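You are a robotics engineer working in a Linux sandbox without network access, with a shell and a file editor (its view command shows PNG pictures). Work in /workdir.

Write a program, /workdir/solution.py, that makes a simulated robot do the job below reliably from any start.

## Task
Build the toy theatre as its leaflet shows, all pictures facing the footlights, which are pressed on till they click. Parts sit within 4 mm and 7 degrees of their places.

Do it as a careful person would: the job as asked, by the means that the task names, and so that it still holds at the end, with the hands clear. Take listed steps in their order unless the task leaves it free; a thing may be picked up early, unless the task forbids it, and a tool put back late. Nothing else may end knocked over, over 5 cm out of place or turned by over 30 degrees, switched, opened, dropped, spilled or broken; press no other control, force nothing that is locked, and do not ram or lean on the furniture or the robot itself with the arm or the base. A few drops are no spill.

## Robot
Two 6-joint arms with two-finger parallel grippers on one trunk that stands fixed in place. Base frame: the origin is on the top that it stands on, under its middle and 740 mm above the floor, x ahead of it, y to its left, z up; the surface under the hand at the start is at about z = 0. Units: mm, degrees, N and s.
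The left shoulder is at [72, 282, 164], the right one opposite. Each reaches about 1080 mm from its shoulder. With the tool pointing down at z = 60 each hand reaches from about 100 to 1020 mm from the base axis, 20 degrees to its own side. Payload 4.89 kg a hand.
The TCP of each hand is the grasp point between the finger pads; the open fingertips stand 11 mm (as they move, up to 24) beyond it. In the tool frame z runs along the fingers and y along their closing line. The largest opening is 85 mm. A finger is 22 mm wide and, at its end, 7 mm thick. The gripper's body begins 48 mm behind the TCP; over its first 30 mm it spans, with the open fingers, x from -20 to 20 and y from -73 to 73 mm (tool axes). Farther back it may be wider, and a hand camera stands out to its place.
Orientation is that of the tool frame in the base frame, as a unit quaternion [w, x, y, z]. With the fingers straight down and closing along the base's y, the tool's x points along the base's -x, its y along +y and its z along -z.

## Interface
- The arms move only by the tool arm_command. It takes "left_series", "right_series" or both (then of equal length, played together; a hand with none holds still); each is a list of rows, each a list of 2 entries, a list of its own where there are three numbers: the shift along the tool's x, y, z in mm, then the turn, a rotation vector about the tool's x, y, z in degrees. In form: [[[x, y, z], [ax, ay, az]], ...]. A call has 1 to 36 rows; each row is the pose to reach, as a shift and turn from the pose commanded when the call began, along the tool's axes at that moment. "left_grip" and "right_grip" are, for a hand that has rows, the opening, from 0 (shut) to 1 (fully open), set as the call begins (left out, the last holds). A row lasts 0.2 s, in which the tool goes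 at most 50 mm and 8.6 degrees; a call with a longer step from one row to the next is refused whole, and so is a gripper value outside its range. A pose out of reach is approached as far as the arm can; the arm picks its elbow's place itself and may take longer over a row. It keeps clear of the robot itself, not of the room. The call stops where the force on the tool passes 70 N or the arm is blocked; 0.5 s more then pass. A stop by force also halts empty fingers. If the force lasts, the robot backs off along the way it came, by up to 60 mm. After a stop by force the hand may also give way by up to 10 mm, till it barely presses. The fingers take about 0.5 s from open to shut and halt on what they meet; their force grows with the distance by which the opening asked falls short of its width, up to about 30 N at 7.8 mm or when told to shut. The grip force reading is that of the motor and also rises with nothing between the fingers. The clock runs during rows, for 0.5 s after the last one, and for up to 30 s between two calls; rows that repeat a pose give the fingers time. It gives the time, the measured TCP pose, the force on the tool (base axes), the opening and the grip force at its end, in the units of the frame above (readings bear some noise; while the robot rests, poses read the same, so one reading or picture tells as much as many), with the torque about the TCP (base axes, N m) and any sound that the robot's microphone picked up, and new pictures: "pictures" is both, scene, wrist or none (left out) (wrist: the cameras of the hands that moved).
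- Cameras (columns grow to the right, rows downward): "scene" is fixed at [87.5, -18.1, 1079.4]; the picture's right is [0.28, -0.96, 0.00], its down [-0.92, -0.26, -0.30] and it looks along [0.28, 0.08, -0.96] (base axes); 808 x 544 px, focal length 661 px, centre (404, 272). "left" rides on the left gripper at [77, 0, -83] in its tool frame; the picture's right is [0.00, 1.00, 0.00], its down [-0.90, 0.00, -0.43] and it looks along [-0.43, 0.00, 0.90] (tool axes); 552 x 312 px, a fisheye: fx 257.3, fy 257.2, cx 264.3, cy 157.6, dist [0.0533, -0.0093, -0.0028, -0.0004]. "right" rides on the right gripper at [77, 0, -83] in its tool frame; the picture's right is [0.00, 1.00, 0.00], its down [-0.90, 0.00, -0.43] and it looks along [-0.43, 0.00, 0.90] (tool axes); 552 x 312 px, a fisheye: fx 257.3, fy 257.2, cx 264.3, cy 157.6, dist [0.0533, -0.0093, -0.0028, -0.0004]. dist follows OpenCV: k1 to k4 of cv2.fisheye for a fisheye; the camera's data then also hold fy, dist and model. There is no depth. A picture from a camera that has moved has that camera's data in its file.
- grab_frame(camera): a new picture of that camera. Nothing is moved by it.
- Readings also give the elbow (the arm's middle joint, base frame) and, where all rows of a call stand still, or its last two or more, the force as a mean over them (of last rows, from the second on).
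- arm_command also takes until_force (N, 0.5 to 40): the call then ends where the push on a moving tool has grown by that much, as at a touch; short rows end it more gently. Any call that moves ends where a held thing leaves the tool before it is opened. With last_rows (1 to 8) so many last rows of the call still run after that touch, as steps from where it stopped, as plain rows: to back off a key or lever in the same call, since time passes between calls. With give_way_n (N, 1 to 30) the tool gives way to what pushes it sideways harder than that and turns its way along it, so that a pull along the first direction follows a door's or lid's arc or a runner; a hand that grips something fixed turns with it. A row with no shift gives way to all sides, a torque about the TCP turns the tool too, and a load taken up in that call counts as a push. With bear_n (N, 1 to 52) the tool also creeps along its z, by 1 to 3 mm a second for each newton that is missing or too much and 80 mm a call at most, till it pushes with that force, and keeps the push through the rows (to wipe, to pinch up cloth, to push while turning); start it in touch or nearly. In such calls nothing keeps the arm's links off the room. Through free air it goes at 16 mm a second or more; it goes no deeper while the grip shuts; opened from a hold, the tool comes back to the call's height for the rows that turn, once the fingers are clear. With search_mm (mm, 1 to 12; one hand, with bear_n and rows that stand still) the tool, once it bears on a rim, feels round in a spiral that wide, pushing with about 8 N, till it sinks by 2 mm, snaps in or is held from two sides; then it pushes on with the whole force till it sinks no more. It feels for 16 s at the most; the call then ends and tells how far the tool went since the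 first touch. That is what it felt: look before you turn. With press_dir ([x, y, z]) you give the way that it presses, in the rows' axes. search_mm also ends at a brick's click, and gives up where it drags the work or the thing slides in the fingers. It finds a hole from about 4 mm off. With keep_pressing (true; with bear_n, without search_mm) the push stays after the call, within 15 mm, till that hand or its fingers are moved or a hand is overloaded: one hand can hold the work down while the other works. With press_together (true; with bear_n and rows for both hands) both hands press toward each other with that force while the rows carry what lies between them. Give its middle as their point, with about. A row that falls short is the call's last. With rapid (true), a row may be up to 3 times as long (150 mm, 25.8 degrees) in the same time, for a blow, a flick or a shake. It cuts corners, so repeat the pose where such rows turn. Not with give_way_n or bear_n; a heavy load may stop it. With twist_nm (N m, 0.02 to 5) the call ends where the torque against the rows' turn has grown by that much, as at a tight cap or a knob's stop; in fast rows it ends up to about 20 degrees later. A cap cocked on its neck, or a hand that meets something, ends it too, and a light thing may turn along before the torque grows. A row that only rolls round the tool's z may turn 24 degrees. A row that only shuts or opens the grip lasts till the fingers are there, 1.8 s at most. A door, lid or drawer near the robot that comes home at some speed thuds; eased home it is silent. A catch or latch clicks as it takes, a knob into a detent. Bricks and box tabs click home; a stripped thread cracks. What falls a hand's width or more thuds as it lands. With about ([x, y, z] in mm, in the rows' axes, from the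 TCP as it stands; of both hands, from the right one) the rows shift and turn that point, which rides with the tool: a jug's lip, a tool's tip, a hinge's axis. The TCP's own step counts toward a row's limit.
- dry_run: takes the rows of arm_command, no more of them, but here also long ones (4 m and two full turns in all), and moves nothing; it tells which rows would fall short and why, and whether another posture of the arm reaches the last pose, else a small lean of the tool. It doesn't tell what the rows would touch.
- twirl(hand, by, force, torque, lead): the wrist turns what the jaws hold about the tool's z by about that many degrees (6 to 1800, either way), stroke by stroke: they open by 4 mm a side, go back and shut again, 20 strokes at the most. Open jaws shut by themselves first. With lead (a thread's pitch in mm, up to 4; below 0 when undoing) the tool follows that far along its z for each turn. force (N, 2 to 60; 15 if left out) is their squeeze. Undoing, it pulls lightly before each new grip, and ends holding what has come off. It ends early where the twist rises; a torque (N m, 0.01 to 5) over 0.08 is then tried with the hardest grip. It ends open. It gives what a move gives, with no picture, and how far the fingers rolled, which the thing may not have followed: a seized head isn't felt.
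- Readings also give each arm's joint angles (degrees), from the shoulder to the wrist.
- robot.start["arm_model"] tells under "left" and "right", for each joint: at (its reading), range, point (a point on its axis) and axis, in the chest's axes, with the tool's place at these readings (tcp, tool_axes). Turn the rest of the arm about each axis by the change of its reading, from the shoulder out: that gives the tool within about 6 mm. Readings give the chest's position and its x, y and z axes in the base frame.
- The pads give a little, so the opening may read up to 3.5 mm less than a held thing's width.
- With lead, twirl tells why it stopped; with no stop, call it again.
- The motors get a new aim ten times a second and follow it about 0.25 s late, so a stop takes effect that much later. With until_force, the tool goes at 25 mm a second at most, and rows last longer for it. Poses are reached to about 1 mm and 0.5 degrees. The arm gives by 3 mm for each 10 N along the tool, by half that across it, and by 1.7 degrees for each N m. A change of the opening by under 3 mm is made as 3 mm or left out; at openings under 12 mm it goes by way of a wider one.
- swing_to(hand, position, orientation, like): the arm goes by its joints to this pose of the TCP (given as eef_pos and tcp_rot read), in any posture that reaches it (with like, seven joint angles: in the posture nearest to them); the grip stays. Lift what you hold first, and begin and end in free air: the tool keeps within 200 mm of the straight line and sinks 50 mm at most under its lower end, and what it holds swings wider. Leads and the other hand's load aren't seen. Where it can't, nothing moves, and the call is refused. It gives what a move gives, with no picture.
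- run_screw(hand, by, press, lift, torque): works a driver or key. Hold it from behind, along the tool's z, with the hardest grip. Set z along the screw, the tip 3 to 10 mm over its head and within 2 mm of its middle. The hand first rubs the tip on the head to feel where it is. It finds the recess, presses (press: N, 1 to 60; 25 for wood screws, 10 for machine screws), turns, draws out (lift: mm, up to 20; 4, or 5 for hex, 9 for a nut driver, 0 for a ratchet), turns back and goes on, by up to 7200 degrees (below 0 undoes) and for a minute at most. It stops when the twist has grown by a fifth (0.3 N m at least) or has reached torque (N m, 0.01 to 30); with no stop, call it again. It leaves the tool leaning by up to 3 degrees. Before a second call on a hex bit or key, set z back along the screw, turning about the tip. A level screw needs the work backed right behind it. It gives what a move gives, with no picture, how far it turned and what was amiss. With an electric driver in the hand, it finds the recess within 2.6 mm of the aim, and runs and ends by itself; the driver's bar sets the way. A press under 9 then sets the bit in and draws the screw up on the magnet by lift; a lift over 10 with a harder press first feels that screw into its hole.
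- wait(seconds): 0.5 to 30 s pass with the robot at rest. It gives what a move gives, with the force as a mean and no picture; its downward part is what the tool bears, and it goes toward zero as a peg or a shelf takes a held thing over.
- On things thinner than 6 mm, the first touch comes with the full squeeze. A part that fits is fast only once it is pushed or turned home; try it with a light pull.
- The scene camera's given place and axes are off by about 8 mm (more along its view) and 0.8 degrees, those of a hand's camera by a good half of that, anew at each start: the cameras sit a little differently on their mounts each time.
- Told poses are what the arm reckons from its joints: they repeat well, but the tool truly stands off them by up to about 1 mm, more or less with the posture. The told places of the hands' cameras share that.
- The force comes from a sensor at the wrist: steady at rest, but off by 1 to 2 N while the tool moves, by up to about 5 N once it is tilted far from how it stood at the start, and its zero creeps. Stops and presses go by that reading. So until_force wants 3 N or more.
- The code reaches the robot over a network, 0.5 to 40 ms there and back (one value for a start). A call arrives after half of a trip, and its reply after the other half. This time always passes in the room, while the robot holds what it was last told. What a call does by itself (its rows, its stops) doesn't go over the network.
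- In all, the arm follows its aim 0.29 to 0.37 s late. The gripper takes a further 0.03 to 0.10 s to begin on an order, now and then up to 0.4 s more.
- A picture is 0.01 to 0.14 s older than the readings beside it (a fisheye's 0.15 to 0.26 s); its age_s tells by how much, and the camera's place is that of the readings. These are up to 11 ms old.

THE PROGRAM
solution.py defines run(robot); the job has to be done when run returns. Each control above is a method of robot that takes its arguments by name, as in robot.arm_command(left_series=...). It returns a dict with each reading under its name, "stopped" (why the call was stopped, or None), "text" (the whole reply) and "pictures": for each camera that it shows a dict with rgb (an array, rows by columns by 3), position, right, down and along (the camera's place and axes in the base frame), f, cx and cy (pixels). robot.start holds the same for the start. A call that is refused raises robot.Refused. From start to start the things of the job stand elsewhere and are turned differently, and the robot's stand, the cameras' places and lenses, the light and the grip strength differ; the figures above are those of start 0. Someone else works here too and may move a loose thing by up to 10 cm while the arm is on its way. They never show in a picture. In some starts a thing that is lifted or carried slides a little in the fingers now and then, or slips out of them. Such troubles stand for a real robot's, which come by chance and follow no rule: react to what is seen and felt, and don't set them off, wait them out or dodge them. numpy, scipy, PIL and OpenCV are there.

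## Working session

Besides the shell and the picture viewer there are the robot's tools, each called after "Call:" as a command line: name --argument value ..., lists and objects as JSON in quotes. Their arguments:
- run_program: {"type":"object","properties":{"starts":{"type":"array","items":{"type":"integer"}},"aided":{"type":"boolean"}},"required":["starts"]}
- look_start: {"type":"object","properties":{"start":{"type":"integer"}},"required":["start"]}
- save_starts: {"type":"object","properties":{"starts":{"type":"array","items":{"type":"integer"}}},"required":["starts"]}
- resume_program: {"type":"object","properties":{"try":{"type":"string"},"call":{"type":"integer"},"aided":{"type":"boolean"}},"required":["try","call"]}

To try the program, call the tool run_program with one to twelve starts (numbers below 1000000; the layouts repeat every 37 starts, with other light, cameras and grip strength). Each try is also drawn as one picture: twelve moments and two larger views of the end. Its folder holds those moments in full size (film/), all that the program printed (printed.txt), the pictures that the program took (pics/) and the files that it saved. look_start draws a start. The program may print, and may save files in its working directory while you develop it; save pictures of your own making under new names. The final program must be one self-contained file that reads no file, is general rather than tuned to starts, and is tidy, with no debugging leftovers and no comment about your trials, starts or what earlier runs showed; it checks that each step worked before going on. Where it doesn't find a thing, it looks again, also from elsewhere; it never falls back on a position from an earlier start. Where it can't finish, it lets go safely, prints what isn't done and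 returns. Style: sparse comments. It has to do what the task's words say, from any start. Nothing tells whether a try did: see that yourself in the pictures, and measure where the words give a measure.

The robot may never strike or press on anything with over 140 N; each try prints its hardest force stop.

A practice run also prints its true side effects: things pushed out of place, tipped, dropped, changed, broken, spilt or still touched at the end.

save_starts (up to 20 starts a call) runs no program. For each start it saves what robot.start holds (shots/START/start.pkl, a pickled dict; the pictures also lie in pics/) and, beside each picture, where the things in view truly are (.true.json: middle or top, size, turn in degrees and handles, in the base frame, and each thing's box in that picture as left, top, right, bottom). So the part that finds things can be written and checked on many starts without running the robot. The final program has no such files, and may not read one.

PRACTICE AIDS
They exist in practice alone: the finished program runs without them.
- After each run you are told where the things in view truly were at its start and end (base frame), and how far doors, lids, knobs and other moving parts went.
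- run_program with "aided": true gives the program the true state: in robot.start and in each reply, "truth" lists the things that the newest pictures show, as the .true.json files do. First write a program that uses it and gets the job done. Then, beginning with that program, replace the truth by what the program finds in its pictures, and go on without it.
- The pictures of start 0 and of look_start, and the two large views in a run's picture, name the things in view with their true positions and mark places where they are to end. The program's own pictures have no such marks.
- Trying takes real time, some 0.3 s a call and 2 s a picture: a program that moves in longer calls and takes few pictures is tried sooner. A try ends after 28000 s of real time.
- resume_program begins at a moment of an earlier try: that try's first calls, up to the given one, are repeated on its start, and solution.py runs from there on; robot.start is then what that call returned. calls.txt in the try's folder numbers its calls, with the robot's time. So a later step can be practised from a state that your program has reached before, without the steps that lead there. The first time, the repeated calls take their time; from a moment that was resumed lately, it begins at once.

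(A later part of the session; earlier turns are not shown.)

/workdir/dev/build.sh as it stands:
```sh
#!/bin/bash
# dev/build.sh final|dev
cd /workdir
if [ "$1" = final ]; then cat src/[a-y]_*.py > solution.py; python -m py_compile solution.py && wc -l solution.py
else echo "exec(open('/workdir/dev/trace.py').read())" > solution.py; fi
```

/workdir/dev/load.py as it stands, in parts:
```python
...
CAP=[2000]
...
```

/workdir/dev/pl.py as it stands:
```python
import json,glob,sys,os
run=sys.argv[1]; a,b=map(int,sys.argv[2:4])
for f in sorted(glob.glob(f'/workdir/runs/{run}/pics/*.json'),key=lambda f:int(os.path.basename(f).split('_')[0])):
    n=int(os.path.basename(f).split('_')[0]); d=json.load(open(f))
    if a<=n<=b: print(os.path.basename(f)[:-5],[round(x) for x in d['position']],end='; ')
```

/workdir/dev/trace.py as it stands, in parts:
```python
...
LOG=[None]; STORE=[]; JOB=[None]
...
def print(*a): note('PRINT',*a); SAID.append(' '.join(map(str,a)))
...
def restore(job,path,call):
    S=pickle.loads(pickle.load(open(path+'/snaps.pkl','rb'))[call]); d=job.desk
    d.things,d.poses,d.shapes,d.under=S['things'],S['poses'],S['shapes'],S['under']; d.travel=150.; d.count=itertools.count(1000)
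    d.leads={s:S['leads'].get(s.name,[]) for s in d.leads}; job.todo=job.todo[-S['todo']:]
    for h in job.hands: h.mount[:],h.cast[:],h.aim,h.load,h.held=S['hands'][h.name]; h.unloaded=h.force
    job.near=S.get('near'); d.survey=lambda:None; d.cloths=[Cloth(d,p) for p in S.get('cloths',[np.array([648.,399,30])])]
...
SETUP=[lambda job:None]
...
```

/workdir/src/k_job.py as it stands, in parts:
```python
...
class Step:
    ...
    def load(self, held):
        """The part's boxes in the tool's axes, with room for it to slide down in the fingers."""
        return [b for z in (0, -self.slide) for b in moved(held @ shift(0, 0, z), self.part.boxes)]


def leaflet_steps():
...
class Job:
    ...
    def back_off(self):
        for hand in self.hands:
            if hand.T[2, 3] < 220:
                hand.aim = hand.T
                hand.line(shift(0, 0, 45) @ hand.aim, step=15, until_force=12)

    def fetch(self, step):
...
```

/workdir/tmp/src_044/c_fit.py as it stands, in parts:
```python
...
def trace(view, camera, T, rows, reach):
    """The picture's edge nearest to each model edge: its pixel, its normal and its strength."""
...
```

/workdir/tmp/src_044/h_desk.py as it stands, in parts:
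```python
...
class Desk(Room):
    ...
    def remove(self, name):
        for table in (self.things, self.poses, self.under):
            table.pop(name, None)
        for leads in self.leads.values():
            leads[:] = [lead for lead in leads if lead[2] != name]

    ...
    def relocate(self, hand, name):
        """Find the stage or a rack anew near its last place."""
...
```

```bash
cd /workdir; python - <<'E'
import cv2,numpy as np,json
L=[('113',n) for n in (290,292,294,297,305,307)]+[('122',n) for n in (271,274,281)]
ims=[cv2.putText(cv2.imread(f'runs/036_start{s}/pics/{n}_right.png'),f'{s}:{n}',(5,25),0,.8,(0,0,255),2) for s,n in L]
cv2.imwrite('tmp/a.png',np.vstack([np.hstack(ims[k:k+3]) for k in (0,3,6)]))
for s,n in L: 
    d=json.load(open(f'runs/036_start{s}/pics/{n}_right.json')); print(s,n,d['position'],[k for k in d])
E
grep -c . runs/036_start113/calls.txt; grep grab runs/036_start113/calls.txt | head; sed -n 262,285p runs/036_start122/calls.txt | tr '\n' ';'
```

```text
113 290 [389.3, -80.2, 236.6] ['position', 'right', 'down', 'along', 'f', 'cx', 'cy', 'fy', 'dist', 'model', 'age_s']
113 292 [277.7, -4.4, 252.4] ['position', 'right', 'down', 'along', 'f', 'cx', 'cy', 'fy', 'dist', 'model', 'age_s']
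113 294 [469.8, -423.9, 261.6] ['position', 'right', 'down', 'along', 'f', 'cx', 'cy', 'fy', 'dist', 'model', 'age_s']
113 297 [470.2, -423.5, 235.7] ['position', 'right', 'down', 'along', 'f', 'cx', 'cy', 'fy', 'dist', 'model', 'age_s']
113 305 [349.7, -347.0, 243.1] ['position', 'right', 'down', 'along', 'f', 'cx', 'cy', 'fy', 'dist', 'model', 'age_s']
113 307 [383.8, -427.5, 242.9] ['position', 'right', 'down', 'along', 'f', 'cx', 'cy', 'fy', 'dist', 'model', 'age_s']
122 271 [367.4, -106.7, 275.6] ['position', 'right', 'down', 'along', 'f', 'cx', 'cy', 'fy', 'dist', 'model', 'age_s']
122 274 [327.6, -106.3, 216.2] ['position', 'right', 'down', 'along', 'f', 'cx', 'cy', 'fy', 'dist', 'model', 'age_s']
122 281 [326.6, -105.2, 232.4] ['position', 'right', 'down', 'along', 'f', 'cx', 'cy', 'fy', 'dist', 'model', 'age_s']
325
262 464.2 s arm_command;263 465.1 s arm_command;264 466.0 s arm_command;265 468.8 s arm_command;266 470.4 s arm_command;267 472.5 s arm_command;268 472.7 s dry_run;269 476.1 s arm_command;270 476.2 s dry_run;271 478.9 s arm_command;272 479.0 s dry_run;273 482.3 s arm_command;274 483.2 s arm_command;275 485.3 s arm_command;276 486.2 s arm_command;277 489.5 s arm_command;278 490.4 s arm_command;279 492.0 s arm_command;280 493.9 s arm_command;281 494.0 s dry_run;282 495.9 s arm_command;283 496.0 s dry_run;284 499.5 s arm_command;285 499.5 s dry_run;
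```

View /workdir/tmp/a.png

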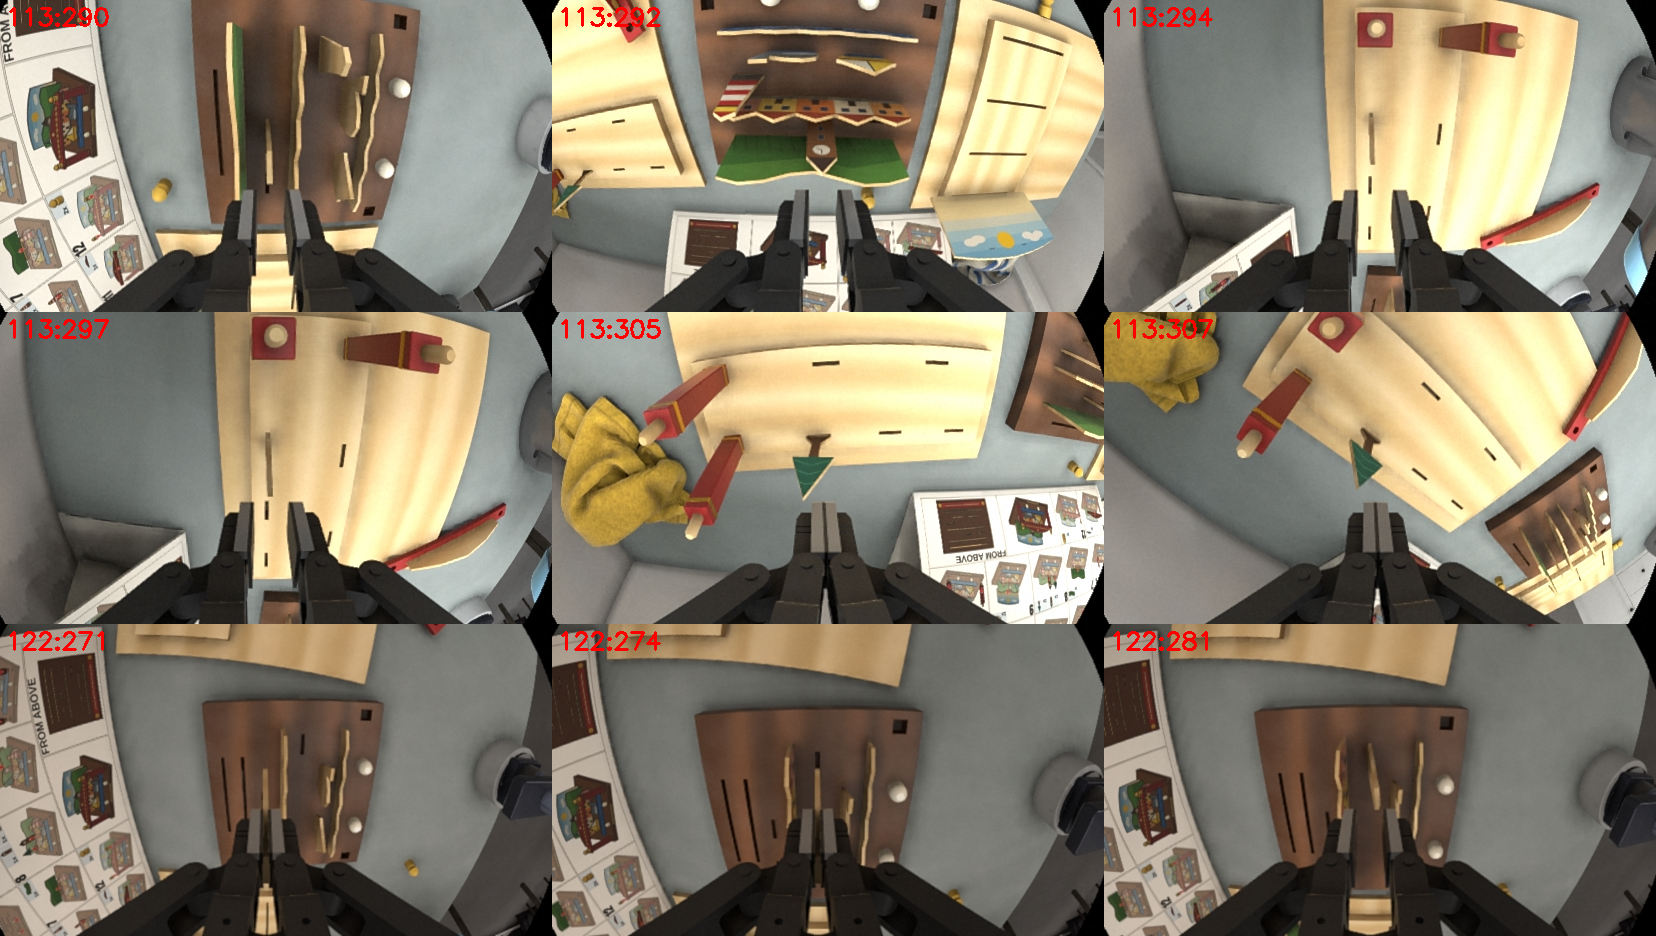

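```bash
cd /workdir; sed -n 240,270p runs/036_start113/calls.txt | tr '\n' ';'; echo; sed -n 286,312p runs/036_start122/calls.txt | tr '\n' ';'; echo; python dev/pl.py 036_start122 280 345; sed -n 435,446p runs/045_start122/calls.log | cut -c1-200
```

```text
240 439.7 s arm_command;241 440.6 s arm_command;242 445.3 s arm_command;243 446.2 s arm_command;244 447.1 s arm_command;245 448.8 s arm_command;246 453.1 s arm_command;247 454.4 s arm_command;248 456.1 s arm_command;249 458.2 s arm_command;250 458.3 s dry_run;251 461.8 s arm_command;252 462.0 s dry_run;253 465.7 s arm_command;254 466.7 s arm_command;255 468.9 s arm_command;256 469.9 s arm_command;257 473.2 s arm_command;258 474.1 s arm_command;259 475.8 s arm_command;260 477.6 s arm_command;261 478.1 s arm_command;262 478.2 s dry_run;263 481.9 s arm_command;264 482.0 s dry_run;265 484.3 s arm_command;266 484.5 s dry_run;267 486.4 s arm_command;268 486.5 s dry_run;269 489.6 s arm_command;270 489.7 s dry_run;
286 501.8 s arm_command;287 502.0 s dry_run;288 504.0 s arm_command;289 504.1 s dry_run;290 507.2 s arm_command;291 507.3 s dry_run;292 509.5 s arm_command;293 512.1 s arm_command;294 512.2 s dry_run;295 514.9 s arm_command;296 514.9 s dry_run;297 517.0 s arm_command;298 517.1 s dry_run;299 519.3 s arm_command;300 519.5 s dry_run;301 521.4 s arm_command;302 521.5 s dry_run;303 524.6 s arm_command;304 524.7 s dry_run;305 527.0 s arm_command;306 529.5 s arm_command;307 529.6 s dry_run;308 532.3 s arm_command;309 532.3 s dry_run;310 534.4 s arm_command;311 534.5 s dry_run;312 536.8 s arm_command;
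281_right [327, -105, 232]; 283_right [211, -29, 248]; 288_left [431, 354, 243]; 290_left [433, 354, 226]; 297_left [427, 112, 291]; 299_left [389, 112, 204]; 307_left [389, 112, 224]; 309_left [276, 34, 243]; 313_right [472, -257, 259]; 316_right [472, -258, 237]; 323_right [440, -103, 313]; 325_right [368, -182, 244]; 327_right [401, -263, 243]; 331_left [253, 40, 241]; 333_left [286, -41, 241]; 339_right [366, -182, 243]; 341_right [401, -262, 243]; 345_left [254, 38, 242]; # SNAP clock tower at call 222 = 295
223 t546.1 arm_ {'left_series': '10r [-1.5, 337.5, -127.5, 0.0, 9.5, -0.0]'} -> [420.0, 379.4, 300.1] w13.9 F[-0.8, -0.6, 0.2] M[0.11, -0.12, 0.0] 
224 t549.6 arm_ {'right_series': '13r [-81.7, 99.0, 122.6, -0.0, 0.0, -81.4]', 'right_grip': 0.18823529411764706, 'pictures': 'wrist'} -> [481.1, -180.7, 176.7] w16.8 F[-0.2, 0.7, -0.1] M[-0.1, -0.03,
# refit . figures => 0.93
225 t550.5 arm_ {'right_series': '1r [-0.1, 0.3, -0.0, -0.0, -0.0, -0.1]'} -> [481.1, -180.8, 176.8] w16.8 F[-0.2, 0.5, -0.2] M[-0.06, -0.02, 0.0] 
226 t552.6 arm_ {'right_series': '7r [-0.0, -0.0, 22.2, -0.0, -0.0, -0.0]', 'until_force': 10, 'pictures': 'wrist'} -> [481.2, -181.0, 155.2] w16.8 F[-0.1, 0.5, -0.3] M[-0.08, -0.02, -0.01] 
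# refit . figures => 0.92
# > take right clock tower clock tower T(481.4,-181.0,95.0|y-98.5 t180)
227 t553.5 arm_ {'right_series': '1r [0.1, -0.2, 0.0, -0.0, -0.0, -0.1]'} -> [481.2, -181.0, 155.2] w16.8 F[-0.3, 0.4, 0.0] M[-0.08, -0.02, -0.01] 
# > seize right clock tower clock tower T(481.4,-181.0,95.0|y-98.5 t180)
228 t556.8 arm_ {'right_series': '13r [0.0, -0.1, 60.1, 0.0, 0.0, 0.0]', 'until_force': 8} -> [481.1, -181.1, 95.1] w16.8 F[0.0, 0.7, 0.0] M[-0.08, -0.01, 0.0] 
229 t557.7 arm_ {'right_series': '1r [-0.0, -0.0, 0.0, 0.0, 0.0, 0.0]'} -> [481.1, -181.1, 95.1] w16.8 F[0.0, 0.7, 0.1] M[-0.09, 0.0, -0.01] 
```

```bash
cd /workdir; cat > solution.py <<'E'
exec(open('/workdir/dev/trace.py').read())
def setup(job):
    fir=LOG[0].start['time']<485
    name='fir tree' if fir else 'clock tower'
    restore(job,'/workdir/runs/045_start113' if fir else '/workdir/runs/045_start122',198 if fir else 222)
    job.todo=[s for s in leaflet_steps() if s.name==name]; job.desk.cloths=[]; CAP[0]=320
    job.desk.remove(name)
    for h in job.hands: h.aim=h.T; h.load=[]
    where=job.rig.right.T[:3,3]
    def first(step):
        del job.fetch; job.near=where; job.back_off()
        if not fir: job.desk.relocate(job.rig.right,'stage')
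        job.fetch(step)
    job.fetch=first
SETUP[0]=setup
E
```

```text
(no output)
```

Call:
resume_program --try "036_start113" --call 261

```text
start 113: the program ran to its end; ended at 532 s after 29 calls; force stops 0; side effects: none; picture: runs/046_start113/film.png
truly, at the start (base frame, mm): theatre stage middle [355.0, -6.0, 14.0], turned -92.0 degrees; waves panel middle [291.0, 229.0, 27.0], turned -90.0 degrees; sailing boat figure middle [394.0, -341.0, 44.0], turned -86.0 degrees; whale figure middle [387.0, -242.0, 37.0], turned -86.0 degrees; lighthouse figure middle [460.0, -276.0, 58.0], turned -86.0 degrees; houses panel middle [361.0, 229.0, 41.0], turned -90.0 degrees; fir tree figure middle [465.0, -346.0, 59.0], turned -86.0 degrees; clock tower figure middle [455.0, -207.0, 60.0], turned -86.0 degrees; hills panel middle [431.0, 229.0, 54.0], turned -90.0 degrees; sky panel middle [503.0, 229.0, 68.0], turned -90.0 degrees; pillar middle [401.0, -436.0, 77.0], turned -86.0 degrees; finial middle [508.0, 62.0, 16.0], turned 34.0 degrees; pillar middle [470.0, -431.0, 77.0], turned -86.0 degrees; finial middle [240.0, 244.0, 8.0], turned -89.0 degrees; theatre header middle [194.0, -229.0, 28.0], turned -156.0 degrees; footlight middle [577.0, 376.0, 9.0], turned 121.0 degrees
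truly, at the end (base frame, mm): theatre stage middle [356.0, -7.0, 14.0], turned -92.0 degrees; waves panel middle [304.0, -5.0, 25.0], turned -92.0 degrees; sailing boat figure middle [327.0, 34.0, 42.0], turned -92.0 degrees; whale figure middle [324.0, -32.0, 35.0], turned -92.0 degrees; lighthouse figure middle [348.0, -70.0, 56.0], turned -92.0 degrees; houses panel middle [370.0, -7.0, 39.0], turned -92.0 degrees; fir tree figure middle [396.0, 52.0, 57.0], turned -92.0 degrees; clock tower figure middle [392.0, -2.0, 58.0], turned -92.0 degrees; hills panel middle [415.0, -8.0, 52.0], turned -92.0 degrees; sky panel middle [503.0, 229.0, 68.0], turned -90.0 degrees; pillar middle [401.0, -436.0, 77.0], turned -86.0 degrees; finial middle [508.0, 62.0, 16.0], turned 34.0 degrees; pillar middle [470.0, -431.0, 77.0], turned -86.0 degrees; finial middle [240.0, 244.0, 8.0], turned -89.0 degrees; theatre header middle [194.0, -229.0, 28.0], turned -156.0 degrees; footlight middle [277.0, 36.0, 29.0], turned 29.0 degrees
The theatre is built.
```

Call:
resume_program --try "036_start122" --call 282

```text
start 122: the program ran to its end; ended at 665 s after 84 calls; force stops 0; side effects: none; picture: runs/047_start122/film.png
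truly, at the start (base frame, mm): theatre stage middle [330.0, 35.0, 14.0], turned -89.0 degrees; waves panel middle [291.0, 279.0, 27.0], turned -90.0 degrees; sailing boat figure middle [393.0, -299.0, 44.0], turned -98.0 degrees; whale figure middle [408.0, -201.0, 37.0], turned -98.0 degrees; lighthouse figure middle [471.0, -250.0, 58.0], turned -98.0 degrees; houses panel middle [361.0, 279.0, 41.0], turned -90.0 degrees; fir tree figure middle [461.0, -320.0, 59.0], turned -98.0 degrees; clock tower figure middle [481.0, -181.0, 60.0], turned -98.0 degrees; hills panel middle [431.0, 279.0, 54.0], turned -90.0 degrees; sky panel middle [503.0, 279.0, 68.0], turned -90.0 degrees; pillar middle [379.0, -393.0, 77.0], turned -98.0 degrees; pillar middle [449.0, -404.0, 77.0], turned -98.0 degrees; finial middle [421.0, 485.0, 25.0], turned 55.0 degrees; theatre header middle [249.0, -247.0, 30.0], turned -42.0 degrees; footlight middle [180.0, 406.0, 9.0], turned -106.0 degrees; toy theatre leaflet middle [649.0, 37.0, 133.0], turned -90.0 degrees
truly, at the end (base frame, mm): theatre stage middle [332.0, 35.0, 14.0], turned -89.0 degrees; waves panel middle [280.0, 33.0, 25.0], turned -89.0 degrees; sailing boat figure middle [301.0, 75.0, 42.0], turned -89.0 degrees; whale figure middle [301.0, 8.0, 35.0], turned -89.0 degrees; lighthouse figure middle [323.0, -29.0, 56.0], turned -89.0 degrees; houses panel middle [347.0, 35.0, 39.0], turned -89.0 degrees; fir tree figure middle [462.0, -320.0, 59.0], turned -99.0 degrees; clock tower figure middle [368.0, 40.0, 58.0], turned -89.0 degrees; hills panel middle [388.0, 36.0, 52.0], turned -89.0 degrees; sky panel middle [503.0, 279.0, 68.0], turned -90.0 degrees; pillar middle [380.0, -393.0, 77.0], turned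 -99.0 degrees; finial middle [123.0, 176.0, 16.0], turned -89.0 degrees; pillar middle [449.0, -404.0, 77.0], turned -99.0 degrees; finial middle [422.0, 485.0, 25.0], turned 55.0 degrees; theatre header middle [250.0, -247.0, 30.0], turned -42.0 degrees; footlight middle [251.0, 73.0, 29.0], turned -46.0 degrees
The theatre is built.
```

```bash
cd /workdir; dev/build.sh final; cp solution.py tmp/solution_048.py; head -30 solution.py; grep -nE 'open\(|pickle|/workdir|truth' solution.py
```

```text
2292 solution.py
import copy
import functools
import itertools
import math

import cv2
import numpy as np
from scipy import ndimage
from scipy.optimize import least_squares
from scipy.spatial.transform import Rotation

# ---------------------------------------------------------------- geometry
# Poses are 4x4 matrices, lengths mm, angles degrees.

X, Y, Z = np.eye(3)


def pose(R=None, p=(0, 0, 0)):
    T = np.eye(4)
    if R is not None:
        T[:3, :3] = R
    T[:3, 3] = p
    return T


def shift(x, y=None, z=None):
    return pose(None, x if y is None else (x, y, z))


def turn(axis, angle):
```

Call:
run_program --starts '[133,134,135,136,137,138,139,140,141,142]'

```text
start 133: the program ran to its end; ended at 833 s after 438 calls; force stops 0; side effects: none; picture: runs/048_start133/film.png
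truly, at the start (base frame, mm): theatre stage middle [336.0, 34.0, 14.0], turned -90.0 degrees; waves panel middle [291.0, 279.0, 27.0], turned -90.0 degrees; sailing boat figure middle [396.0, -289.0, 44.0], turned -82.0 degrees; whale figure middle [381.0, -190.0, 37.0], turned -82.0 degrees; lighthouse figure middle [456.0, -219.0, 58.0], turned -82.0 degrees; houses panel middle [361.0, 279.0, 41.0], turned -90.0 degrees; fir tree figure middle [466.0, -288.0, 59.0], turned -82.0 degrees; clock tower figure middle [446.0, -150.0, 60.0], turned -82.0 degrees; hills panel middle [431.0, 279.0, 54.0], turned -90.0 degrees; sky panel middle [503.0, 279.0, 68.0], turned -90.0 degrees; pillar middle [409.0, -383.0, 77.0], turned -82.0 degrees; finial middle [529.0, 483.0, 25.0], turned 13.0 degrees; pillar middle [479.0, -372.0, 77.0], turned -82.0 degrees; finial middle [218.0, 389.0, 16.0], turned 146.0 degrees; theatre header middle [328.0, -283.0, 30.0], turned -96.0 degrees; footlight middle [301.0, 482.0, 18.0], turned -142.0 degrees
truly, at the end (base frame, mm): theatre stage middle [340.0, 35.0, 14.0], turned -90.0 degrees; waves panel middle [288.0, 35.0, 25.0], turned -90.0 degrees; sailing boat figure middle [310.0, 75.0, 42.0], turned -90.0 degrees; whale figure middle [310.0, 9.0, 35.0], turned -90.0 degrees; lighthouse figure middle [332.0, -28.0, 56.0], turned -90.0 degrees; houses panel middle [355.0, 35.0, 39.0], turned -90.0 degrees; fir tree figure middle [376.0, 96.0, 57.0], turned -90.0 degrees; clock tower figure middle [378.0, 41.0, 58.0], turned -90.0 degrees; hills panel middle [400.0, 35.0, 52.0], turned -90.0 degrees; sky panel middle [420.0, 36.0, 66.0], turned -90.0 degrees; pillar middle [262.0, 133.0, 75.0], turned -90.0 degrees;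 finial middle [263.0, -64.0, 148.0], turned -76.0 degrees; pillar middle [263.0, -63.0, 75.0], turned -90.0 degrees; finial middle [262.0, 132.0, 148.0], turned 86.0 degrees; theatre header middle [262.0, 35.0, 146.0], turned -90.0 degrees; footlight middle [260.0, 75.0, 29.0], turned 128.0 degrees
footlight 1: in place
footlight 2: in place
waves: in place
whale: in place
boat: in place
houses: in place
lighthouse: in place
hills: in place
clock tower: in place
fir tree: in place
sky: in place
pillar 1: in place
pillar 2: in place
header: in place
finial 1: in place
finial 2: in place
The theatre is built.

start 134: the program ran to its end; ended at 905 s after 487 calls; force stops 0; side effects: none; picture: runs/048_start134/film.png
truly, at the start (base frame, mm): theatre stage middle [320.0, 48.0, 14.0], turned -91.0 degrees; waves panel middle [291.0, 279.0, 27.0], turned -90.0 degrees; sailing boat figure middle [394.0, -279.0, 44.0], turned -87.0 degrees; whale figure middle [388.0, -180.0, 37.0], turned -87.0 degrees; lighthouse figure middle [461.0, -215.0, 58.0], turned -87.0 degrees; houses panel middle [361.0, 279.0, 41.0], turned -90.0 degrees; fir tree figure middle [465.0, -285.0, 59.0], turned -87.0 degrees; clock tower figure middle [456.0, -146.0, 60.0], turned -87.0 degrees; hills panel middle [431.0, 279.0, 54.0], turned -90.0 degrees; sky panel middle [503.0, 279.0, 68.0], turned -90.0 degrees; pillar middle [400.0, -374.0, 77.0], turned -87.0 degrees; finial middle [198.0, 357.0, 16.0], turned 177.0 degrees; pillar middle [470.0, -370.0, 77.0], turned -87.0 degrees; finial middle [263.0, 371.0, 25.0], turned 175.0 degrees; theatre header middle [214.0, -296.0, 29.0], turned 29.0 degrees; footlight middle [152.0, 144.0, 9.0], turned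 61.0 degrees
truly, at the end (base frame, mm): theatre stage middle [320.0, 49.0, 14.0], turned -91.0 degrees; waves panel middle [269.0, 50.0, 25.0], turned -91.0 degrees; sailing boat figure middle [289.0, 90.0, 42.0], turned -91.0 degrees; whale figure middle [291.0, 24.0, 35.0], turned -91.0 degrees; lighthouse figure middle [314.0, -14.0, 56.0], turned -91.0 degrees; houses panel middle [334.0, 49.0, 39.0], turned -91.0 degrees; fir tree figure middle [357.0, 108.0, 57.0], turned -91.0 degrees; clock tower figure middle [358.0, 54.0, 58.0], turned -91.0 degrees; hills panel middle [380.0, 48.0, 52.0], turned -91.0 degrees; sky panel middle [402.0, 47.0, 66.0], turned -91.0 degrees; pillar middle [244.0, 148.0, 75.0], turned -91.0 degrees; finial middle [241.0, -48.0, 148.0], turned -80.0 degrees; pillar middle [241.0, -48.0, 75.0], turned -91.0 degrees; finial middle [243.0, 148.0, 148.0], turned -141.0 degrees; theatre header middle [242.0, 50.0, 146.0], turned -91.0 degrees; footlight middle [240.0, 10.0, 29.0], turned -29.0 degrees
footlight 1: in place
footlight 2: in place
waves: in place
whale: in place
boat: in place
houses: in place
lighthouse: in place
hills: in place
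clock tower: in place
fir tree: in place
sky: in place
pillar 1: in place
pillar 2: in place
header: it has slipped out of the right hand
header: in place
finial 1: it is not where it was
finial 1: in place
finial 2: in place
The theatre is built.

start 135: the program ran to its end; ended at 956 s after 496 calls; force stops 0; side effects: none; picture: runs/048_start135/film.png
truly, at the start (base frame, mm): theatre stage middle [333.0, 29.0, 14.0], turned -83.0 degrees; waves panel middle [291.0, 279.0, 27.0], turned -90.0 degrees; sailing boat figure middle [413.0, -294.0, 44.0], turned -91.0 degrees; whale figure middle [415.0, -194.0, 37.0], turned -91.0 degrees; lighthouse figure middle [484.0, -235.0, 58.0], turned -91.0 degrees; houses panel middle [361.0, 279.0, 41.0], turned -90.0 degrees; fir tree figure middle [483.0, -305.0, 59.0], turned -91.0 degrees; clock tower figure middle [485.0, -165.0, 60.0], turned -91.0 degrees; hills panel middle [431.0, 279.0, 54.0], turned -90.0 degrees; sky panel middle [503.0, 279.0, 68.0], turned -90.0 degrees; pillar middle [412.0, -389.0, 77.0], turned -91.0 degrees; finial middle [500.0, 134.0, 16.0], turned 43.0 degrees; pillar middle [482.0, -390.0, 77.0], turned -91.0 degrees; finial middle [269.0, 487.0, 25.0], turned -141.0 degrees; theatre header middle [230.0, -308.0, 29.0], turned -176.0 degrees; footlight middle [259.0, 429.0, 18.0], turned 5.0 degrees
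truly, at the end (base frame, mm): theatre stage middle [283.0, 48.0, 14.0], turned -82.0 degrees; waves panel middle [232.0, 40.0, 25.0], turned -81.0 degrees; sailing boat figure middle [248.0, 83.0, 42.0], turned -82.0 degrees; whale figure middle [256.0, 17.0, 35.0], turned -82.0 degrees; lighthouse figure middle [284.0, -16.0, 56.0], turned -82.0 degrees; houses panel middle [297.0, 50.0, 39.0], turned -82.0 degrees; fir tree figure middle [312.0, 112.0, 57.0], turned -82.0 degrees; clock tower figure middle [318.0, 58.0, 58.0], turned -82.0 degrees; hills panel middle [343.0, 56.0, 52.0], turned -82.0 degrees; sky panel middle [361.0, 59.0, 66.0], turned -82.0 degrees; pillar middle [192.0, 133.0, 75.0], turned -82.0 degrees; finial middle [192.0, 133.0, 148.0], turned -39.0 degrees; pillar middle [220.0, -61.0, 75.0], turned -82.0 degrees; finial middle [220.0, -61.0, 148.0], turned 108.0 degrees; theatre header middle [206.0, 37.0, 146.0], turned -82.0 degrees; footlight middle [198.0, 76.0, 29.0], turned -92.0 degrees
footlight 1: in place
footlight 2: in place
waves: in place
whale: in place
boat: in place
houses: in place
lighthouse: in place
hills: in place
clock tower: it has slipped out of the right hand
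clock tower: in place
fir tree: in place
sky: in place
pillar 1: in place
pillar 2: in place
header: in place
finial 1: in place
finial 2: in place
The theatre is built.

start 136: the program ran to its end; ended at 927 s after 496 calls; force stops 0; side effects: none; picture: runs/048_start136/film.png
truly, at the start (base frame, mm): theatre stage middle [323.0, 36.0, 14.0], turned -94.0 degrees; waves panel middle [291.0, 279.0, 27.0], turned -90.0 degrees; sailing boat figure middle [396.0, -285.0, 44.0], turned -90.0 degrees; whale figure middle [395.0, -186.0, 37.0], turned -90.0 degrees; lighthouse figure middle [466.0, -225.0, 58.0], turned -90.0 degrees; houses panel middle [361.0, 279.0, 41.0], turned -90.0 degrees; fir tree figure middle [466.0, -295.0, 59.0], turned -90.0 degrees; clock tower figure middle [465.0, -155.0, 60.0], turned -90.0 degrees; hills panel middle [431.0, 279.0, 54.0], turned -90.0 degrees; sky panel middle [503.0, 279.0, 68.0], turned -90.0 degrees; pillar middle [397.0, -380.0, 77.0], turned -90.0 degrees; finial middle [202.0, 278.0, 16.0], turned -178.0 degrees; pillar middle [467.0, -380.0, 77.0], turned -90.0 degrees; finial middle [399.0, 491.0, 25.0], turned -161.0 degrees; theatre header middle [298.0, -210.0, 30.0], turned 73.0 degrees; footlight middle [265.0, 344.0, 18.0], turned -144.0 degrees
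truly, at the end (base frame, mm): theatre stage middle [324.0, 37.0, 14.0], turned -94.0 degrees; waves panel middle [273.0, 41.0, 25.0], turned -94.0 degrees; sailing boat figure middle [297.0, 79.0, 42.0], turned -94.0 degrees; whale figure middle [293.0, 13.0, 35.0], turned -94.0 degrees; lighthouse figure middle [313.0, -26.0, 56.0], turned -94.0 degrees; houses panel middle [339.0, 36.0, 39.0], turned -94.0 degrees; fir tree figure middle [365.0, 94.0, 57.0], turned -94.0 degrees; clock tower figure middle [363.0, 40.0, 58.0], turned -94.0 degrees; hills panel middle [384.0, 32.0, 52.0], turned -94.0 degrees; sky panel middle [406.0, 31.0, 66.0], turned -94.0 degrees; pillar middle [254.0, 141.0, 75.0], turned -94.0 degrees; finial middle [254.0, 140.0, 148.0], turned 133.0 degrees; pillar middle [239.0, -55.0, 75.0], turned -94.0 degrees; finial middle [239.0, -54.0, 148.0], turned 106.0 degrees; theatre header middle [246.0, 43.0, 146.0], turned -94.0 degrees; footlight middle [242.0, 3.0, 29.0], turned 108.0 degrees
footlight 1: in place
footlight 2: in place
waves: in place
whale: in place
boat: it has slipped out of the right hand
boat: in place
houses: in place
lighthouse: in place
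hills: in place
clock tower: in place
fir tree: in place
sky: in place
pillar 1: in place
pillar 2: in place
header: in place
finial 1: in place
finial 2: in place
The theatre is built.

start 137: the program ran to its end; ended at 844 s after 485 calls; force stops 0; side effects: none; picture: runs/048_start137/film.png
truly, at the start (base frame, mm): theatre stage middle [345.0, 28.0, 14.0], turned -90.0 degrees; waves panel middle [291.0, 279.0, 27.0], turned -90.0 degrees; sailing boat figure middle [379.0, -292.0, 44.0], turned -89.0 degrees; whale figure middle [377.0, -192.0, 37.0], turned -89.0 degrees; lighthouse figure middle [448.0, -231.0, 58.0], turned -89.0 degrees; houses panel middle [361.0, 279.0, 41.0], turned -90.0 degrees; fir tree figure middle [449.0, -301.0, 59.0], turned -89.0 degrees; clock tower figure middle [447.0, -161.0, 60.0], turned -89.0 degrees; hills panel middle [431.0, 279.0, 54.0], turned -90.0 degrees; sky panel middle [503.0, 279.0, 68.0], turned -90.0 degrees; pillar middle [380.0, -387.0, 77.0], turned -89.0 degrees; finial middle [149.0, 174.0, 16.0], turned -72.0 degrees; pillar middle [450.0, -386.0, 77.0], turned -89.0 degrees; finial middle [579.0, 424.0, 8.0], turned 57.0 degrees; theatre header middle [236.0, -343.0, 30.0], turned -159.0 degrees; footlight middle [133.0, 300.0, 9.0], turned 41.0 degrees
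truly, at the end (base frame, mm): theatre stage middle [347.0, 29.0, 14.0], turned -91.0 degrees; waves panel middle [295.0, 29.0, 25.0], turned -91.0 degrees; sailing boat figure middle [317.0, 69.0, 42.0], turned -91.0 degrees; whale figure middle [316.0, 3.0, 35.0], turned -90.0 degrees; lighthouse figure middle [338.0, -35.0, 56.0], turned -91.0 degrees; houses panel middle [361.0, 29.0, 39.0], turned -91.0 degrees; fir tree figure middle [383.0, 88.0, 57.0], turned -91.0 degrees; clock tower figure middle [383.0, 34.0, 58.0], turned -91.0 degrees; hills panel middle [407.0, 28.0, 52.0], turned -91.0 degrees; sky panel middle [427.0, 28.0, 66.0], turned -91.0 degrees; pillar middle [270.0, 127.0, 75.0], turned -91.0 degrees; finial middle [270.0, 127.0, 148.0], turned -163.0 degrees; pillar middle [268.0, -69.0, 75.0], turned -91.0 degrees; finial middle [268.0, -68.0, 148.0], turned 6.0 degrees; theatre header middle [269.0, 29.0, 146.0], turned -91.0 degrees; footlight middle [267.0, 69.0, 29.0], turned -157.0 degrees
footlight 1: in place
footlight 2: in place
waves: in place
whale: in place
boat: in place
houses: in place
lighthouse: in place
hills: in place
clock tower: in place
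fir tree: in place
sky: in place
pillar 1: in place
pillar 2: in place
header: in place
finial 1: in place
finial 2: in place
The theatre is built.

start 138: the program ran to its end; ended at 849 s after 468 calls; force stops 0; side effects: none; picture: runs/048_start138/film.png
truly, at the start (base frame, mm): theatre stage middle [289.0, 36.0, 14.0], turned -89.0 degrees; waves panel middle [241.0, 279.0, 27.0], turned -90.0 degrees; sailing boat figure middle [337.0, -292.0, 44.0], turned -84.0 degrees; whale figure middle [327.0, -194.0, 37.0], turned -84.0 degrees; lighthouse figure middle [401.0, -226.0, 58.0], turned -84.0 degrees; houses panel middle [311.0, 279.0, 41.0], turned -90.0 degrees; fir tree figure middle [408.0, -295.0, 59.0], turned -84.0 degrees; clock tower figure middle [394.0, -156.0, 60.0], turned -84.0 degrees; hills panel middle [381.0, 279.0, 54.0], turned -90.0 degrees; sky panel middle [453.0, 279.0, 68.0], turned -90.0 degrees; pillar middle [347.0, -387.0, 77.0], turned -84.0 degrees; finial middle [210.0, 354.0, 25.0], turned -18.0 degrees; pillar middle [417.0, -380.0, 77.0], turned -84.0 degrees; finial middle [432.0, 96.0, 16.0], turned 158.0 degrees; theatre header middle [134.0, -177.0, 28.0], turned -4.0 degrees; footlight middle [283.0, 385.0, 18.0], turned -148.0 degrees
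truly, at the end (base frame, mm): theatre stage middle [288.0, 36.0, 14.0], turned -89.0 degrees; waves panel middle [236.0, 34.0, 25.0], turned -89.0 degrees; sailing boat figure middle [257.0, 75.0, 42.0], turned -89.0 degrees; whale figure middle [259.0, 9.0, 35.0], turned -89.0 degrees; lighthouse figure middle [281.0, -28.0, 56.0], turned -89.0 degrees; houses panel middle [303.0, 36.0, 39.0], turned -89.0 degrees; fir tree figure middle [325.0, 96.0, 57.0], turned -89.0 degrees; clock tower figure middle [321.0, 42.0, 58.0], turned -89.0 degrees; hills panel middle [347.0, 37.0, 52.0], turned -89.0 degrees; sky panel middle [371.0, 37.0, 66.0], turned -89.0 degrees; pillar middle [208.0, 132.0, 75.0], turned -89.0 degrees; finial middle [211.0, -64.0, 148.0], turned -63.0 degrees; pillar middle [212.0, -64.0, 75.0], turned -89.0 degrees; finial middle [207.0, 132.0, 148.0], turned 68.0 degrees; theatre header middle [209.0, 35.0, 146.0], turned -89.0 degrees; footlight middle [207.0, 74.0, 29.0], turned 164.0 degrees
footlight 1: in place
footlight 2: in place
waves: in place
whale: in place
boat: in place
houses: in place
lighthouse: in place
hills: in place
clock tower: in place
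fir tree: in place
sky: in place
pillar 1: in place
pillar 2: in place
header: in place
finial 1: in place
finial 2: in place
The theatre is built.

start 139: the program ran to its end; ended at 985 s after 535 calls; force stops 0; side effects: none; picture: runs/048_start139/film.png
truly, at the start (base frame, mm): theatre stage middle [242.0, -13.0, 14.0], turned -90.0 degrees; waves panel middle [191.0, 229.0, 27.0], turned -90.0 degrees; sailing boat figure middle [316.0, -341.0, 44.0], turned -89.0 degrees; whale figure middle [314.0, -242.0, 37.0], turned -89.0 degrees; lighthouse figure middle [385.0, -280.0, 58.0], turned -89.0 degrees; houses panel middle [261.0, 229.0, 41.0], turned -90.0 degrees; fir tree figure middle [386.0, -350.0, 59.0], turned -89.0 degrees; clock tower figure middle [384.0, -210.0, 60.0], turned -89.0 degrees; hills panel middle [331.0, 229.0, 54.0], turned -90.0 degrees; sky panel middle [403.0, 229.0, 68.0], turned -90.0 degrees; pillar middle [317.0, -436.0, 77.0], turned -89.0 degrees; finial middle [122.0, 244.0, 16.0], turned 93.0 degrees; pillar middle [387.0, -435.0, 77.0], turned -89.0 degrees; finial middle [360.0, 444.0, 25.0], turned -38.0 degrees; theatre header middle [151.0, -249.0, 30.0], turned 51.0 degrees; footlight middle [221.0, 463.0, 9.0], turned 9.0 degrees
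truly, at the end (base frame, mm): theatre stage middle [249.0, -11.0, 14.0], turned -91.0 degrees; waves panel middle [196.0, -10.0, 25.0], turned -91.0 degrees; sailing boat figure middle [219.0, 29.0, 42.0], turned -91.0 degrees; whale figure middle [218.0, -37.0, 35.0], turned -91.0 degrees; lighthouse figure middle [240.0, -75.0, 56.0], turned -91.0 degrees; houses panel middle [264.0, -12.0, 39.0], turned -91.0 degrees; fir tree figure middle [285.0, 48.0, 57.0], turned -90.0 degrees; clock tower figure middle [285.0, -7.0, 58.0], turned -91.0 degrees; hills panel middle [309.0, -12.0, 52.0], turned -91.0 degrees; sky panel middle [328.0, -13.0, 66.0], turned -91.0 degrees; pillar middle [172.0, 88.0, 75.0], turned -91.0 degrees; finial middle [172.0, 88.0, 148.0], turned -27.0 degrees; pillar middle [169.0, -108.0, 75.0], turned -91.0 degrees; finial middle [169.0, -108.0, 148.0], turned -129.0 degrees; theatre header middle [171.0, -10.0, 146.0], turned -91.0 degrees; footlight middle [169.0, 30.0, 29.0], turned 145.0 degrees
footlight 1: in place
footlight 2: in place
waves: in place
whale: in place
boat: in place
houses: in place
lighthouse: in place
hills: in place
clock tower: in place
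fir tree: in place
sky: in place
pillar 1: in place
pillar 2: in place
header: in place
finial 1: in place
finial 2: in place
The theatre is built.

start 140: the program ran to its end; ended at 1739 s after 895 calls; force stops 0; side effects: none; picture: runs/048_start140/film.png
truly, at the start (base frame, mm): theatre stage middle [291.0, 134.0, 14.0], turned -99.0 degrees; waves panel middle [238.0, 375.0, 27.0], turned -90.0 degrees; sailing boat figure middle [353.0, -199.0, 44.0], turned -89.0 degrees; whale figure middle [350.0, -100.0, 37.0], turned -89.0 degrees; lighthouse figure middle [421.0, -138.0, 58.0], turned -89.0 degrees; houses panel middle [308.0, 375.0, 41.0], turned -90.0 degrees; fir tree figure middle [423.0, -208.0, 59.0], turned -89.0 degrees; clock tower figure middle [419.0, -68.0, 60.0], turned -89.0 degrees; hills panel middle [378.0, 376.0, 54.0], turned -90.0 degrees; sky panel middle [450.0, 376.0, 68.0], turned -90.0 degrees; pillar middle [355.0, -294.0, 77.0], turned -89.0 degrees; finial middle [424.0, 624.0, 16.0], turned -163.0 degrees; pillar middle [425.0, -292.0, 77.0], turned -89.0 degrees; finial middle [216.0, 547.0, 25.0], turned 155.0 degrees; theatre header middle [251.0, -218.0, 30.0], turned 99.0 degrees; footlight middle [115.0, 244.0, 9.0], turned -88.0 degrees
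truly, at the end (base frame, mm): theatre stage middle [293.0, 136.0, 14.0], turned -99.0 degrees; waves panel middle [242.0, 143.0, 25.0], turned -99.0 degrees; sailing boat figure middle [270.0, 180.0, 42.0], turned -99.0 degrees; whale figure middle [259.0, 114.0, 35.0], turned -99.0 degrees; lighthouse figure middle [275.0, 74.0, 56.0], turned -99.0 degrees; houses panel middle [307.0, 134.0, 39.0], turned -99.0 degrees; fir tree figure middle [338.0, 189.0, 57.0], turned -99.0 degrees; clock tower figure middle [329.0, 136.0, 58.0], turned -99.0 degrees; hills panel middle [352.0, 126.0, 52.0], turned -99.0 degrees; sky panel middle [372.0, 123.0, 66.0], turned -99.0 degrees; pillar middle [231.0, 245.0, 75.0], turned -99.0 degrees; finial middle [424.0, 624.0, 16.0], turned -163.0 degrees; pillar middle [200.0, 51.0, 75.0], turned -99.0 degrees; finial middle [216.0, 547.0, 25.0], turned 155.0 degrees; theatre header middle [251.0, -218.0, 30.0], turned 99.0 degrees; footlight middle [220.0, 188.0, 29.0], turned 111.0 degrees
footlight 1: in place
footlight 2: in place
waves: in place
whale: in place
boat: in place
houses: in place
lighthouse: in place
hills: in place
clock tower: in place
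fir tree: in place
sky: in place
pillar 1: in place
pillar 2: in place
header: no loose header is in sight
header: no loose header is in sight
header: no loose header is in sight
Stopped: no loose header is in sight. Not done: header, finial 1, finial 2.

start 141: the program ran to its end; ended at 910 s after 492 calls; force stops 0; side effects: none; picture: runs/048_start141/film.png
truly, at the start (base frame, mm): theatre stage middle [318.0, 41.0, 14.0], turned -90.0 degrees; waves panel middle [291.0, 279.0, 27.0], turned -90.0 degrees; sailing boat figure middle [412.0, -286.0, 44.0], turned -89.0 degrees; whale figure middle [411.0, -186.0, 37.0], turned -89.0 degrees; lighthouse figure middle [481.0, -225.0, 58.0], turned -89.0 degrees; houses panel middle [361.0, 279.0, 41.0], turned -90.0 degrees; fir tree figure middle [482.0, -294.0, 59.0], turned -89.0 degrees; clock tower figure middle [480.0, -155.0, 60.0], turned -89.0 degrees; hills panel middle [431.0, 279.0, 54.0], turned -90.0 degrees; sky panel middle [503.0, 279.0, 68.0], turned -90.0 degrees; pillar middle [414.0, -381.0, 77.0], turned -89.0 degrees; finial middle [321.0, 383.0, 25.0], turned -46.0 degrees; pillar middle [484.0, -379.0, 77.0], turned -89.0 degrees; finial middle [443.0, 510.0, 16.0], turned 146.0 degrees; theatre header middle [250.0, -335.0, 30.0], turned 29.0 degrees; footlight middle [189.0, 374.0, 9.0], turned -122.0 degrees
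truly, at the end (base frame, mm): theatre stage middle [327.0, 42.0, 14.0], turned -91.0 degrees; waves panel middle [275.0, 43.0, 25.0], turned -91.0 degrees; sailing boat figure middle [297.0, 83.0, 42.0], turned -91.0 degrees; whale figure middle [297.0, 17.0, 35.0], turned -91.0 degrees; lighthouse figure middle [318.0, -21.0, 56.0], turned -92.0 degrees; houses panel middle [343.0, 42.0, 39.0], turned -91.0 degrees; fir tree figure middle [365.0, 102.0, 57.0], turned -91.0 degrees; clock tower figure middle [364.0, 47.0, 58.0], turned -91.0 degrees; hills panel middle [388.0, 41.0, 52.0], turned -91.0 degrees; sky panel middle [409.0, 40.0, 66.0], turned -91.0 degrees; pillar middle [252.0, 142.0, 75.0], turned -91.0 degrees; finial middle [252.0, 142.0, 148.0], turned -137.0 degrees; pillar middle [247.0, -54.0, 75.0], turned -1.0 degrees; finial middle [248.0, -54.0, 148.0], turned -36.0 degrees; theatre header middle [250.0, 44.0, 146.0], turned -91.0 degrees; footlight middle [248.0, 84.0, 29.0], turned -53.0 degrees
footlight 1: in place
footlight 2: in place
waves: in place
whale: in place
boat: in place
houses: in place
lighthouse: in place
hills: in place
clock tower: in place
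fir tree: in place
sky: in place
pillar 1: in place
pillar 2: it has slipped out of the right hand
pillar 2: in place
header: in place
finial 1: in place
finial 2: in place
The theatre is built.

start 142: the program ran to its end; ended at 823 s after 444 calls; force stops 0; side effects: none; picture: runs/048_start142/film.png
truly, at the start (base frame, mm): theatre stage middle [351.0, 37.0, 14.0], turned -98.0 degrees; waves panel middle [291.0, 279.0, 27.0], turned -90.0 degrees; sailing boat figure middle [394.0, -300.0, 44.0], turned -91.0 degrees; whale figure middle [396.0, -200.0, 37.0], turned -91.0 degrees; lighthouse figure middle [465.0, -242.0, 58.0], turned -91.0 degrees; houses panel middle [361.0, 279.0, 41.0], turned -90.0 degrees; fir tree figure middle [463.0, -312.0, 59.0], turned -91.0 degrees; clock tower figure middle [467.0, -172.0, 60.0], turned -91.0 degrees; hills panel middle [431.0, 279.0, 54.0], turned -90.0 degrees; sky panel middle [503.0, 279.0, 68.0], turned -90.0 degrees; pillar middle [391.0, -395.0, 77.0], turned -91.0 degrees; finial middle [475.0, 488.0, 25.0], turned -129.0 degrees; pillar middle [461.0, -397.0, 77.0], turned -91.0 degrees; finial middle [329.0, 478.0, 25.0], turned 36.0 degrees; theatre header middle [564.0, -298.0, 26.0], turned 50.0 degrees; footlight middle [142.0, 200.0, 9.0], turned 143.0 degrees
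truly, at the end (base frame, mm): theatre stage middle [356.0, 38.0, 14.0], turned -99.0 degrees; waves panel middle [305.0, 46.0, 25.0], turned -98.0 degrees; sailing boat figure middle [332.0, 82.0, 42.0], turned -98.0 degrees; whale figure middle [323.0, 16.0, 35.0], turned -99.0 degrees; lighthouse figure middle [339.0, -23.0, 56.0], turned -99.0 degrees; houses panel middle [371.0, 36.0, 39.0], turned -99.0 degrees; fir tree figure middle [401.0, 92.0, 57.0], turned -99.0 degrees; clock tower figure middle [393.0, 38.0, 58.0], turned -99.0 degrees; hills panel middle [416.0, 30.0, 52.0], turned -99.0 degrees; sky panel middle [435.0, 27.0, 66.0], turned -99.0 degrees; pillar middle [294.0, 147.0, 75.0], turned -98.0 degrees; finial middle [265.0, -47.0, 148.0], turned 133.0 degrees; pillar middle [265.0, -47.0, 75.0], turned -99.0 degrees; finial middle [294.0, 147.0, 148.0], turned -62.0 degrees; theatre header middle [279.0, 50.0, 146.0], turned -98.0 degrees; footlight middle [271.0, 11.0, 29.0], turned 135.0 degrees
footlight 1: in place
footlight 2: in place
waves: in place
whale: in place
boat: in place
houses: in place
lighthouse: in place
hills: in place
clock tower: in place
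fir tree: in place
sky: in place
pillar 1: in place
pillar 2: in place
header: in place
finial 1: in place
finial 2: in place
The theatre is built.
```

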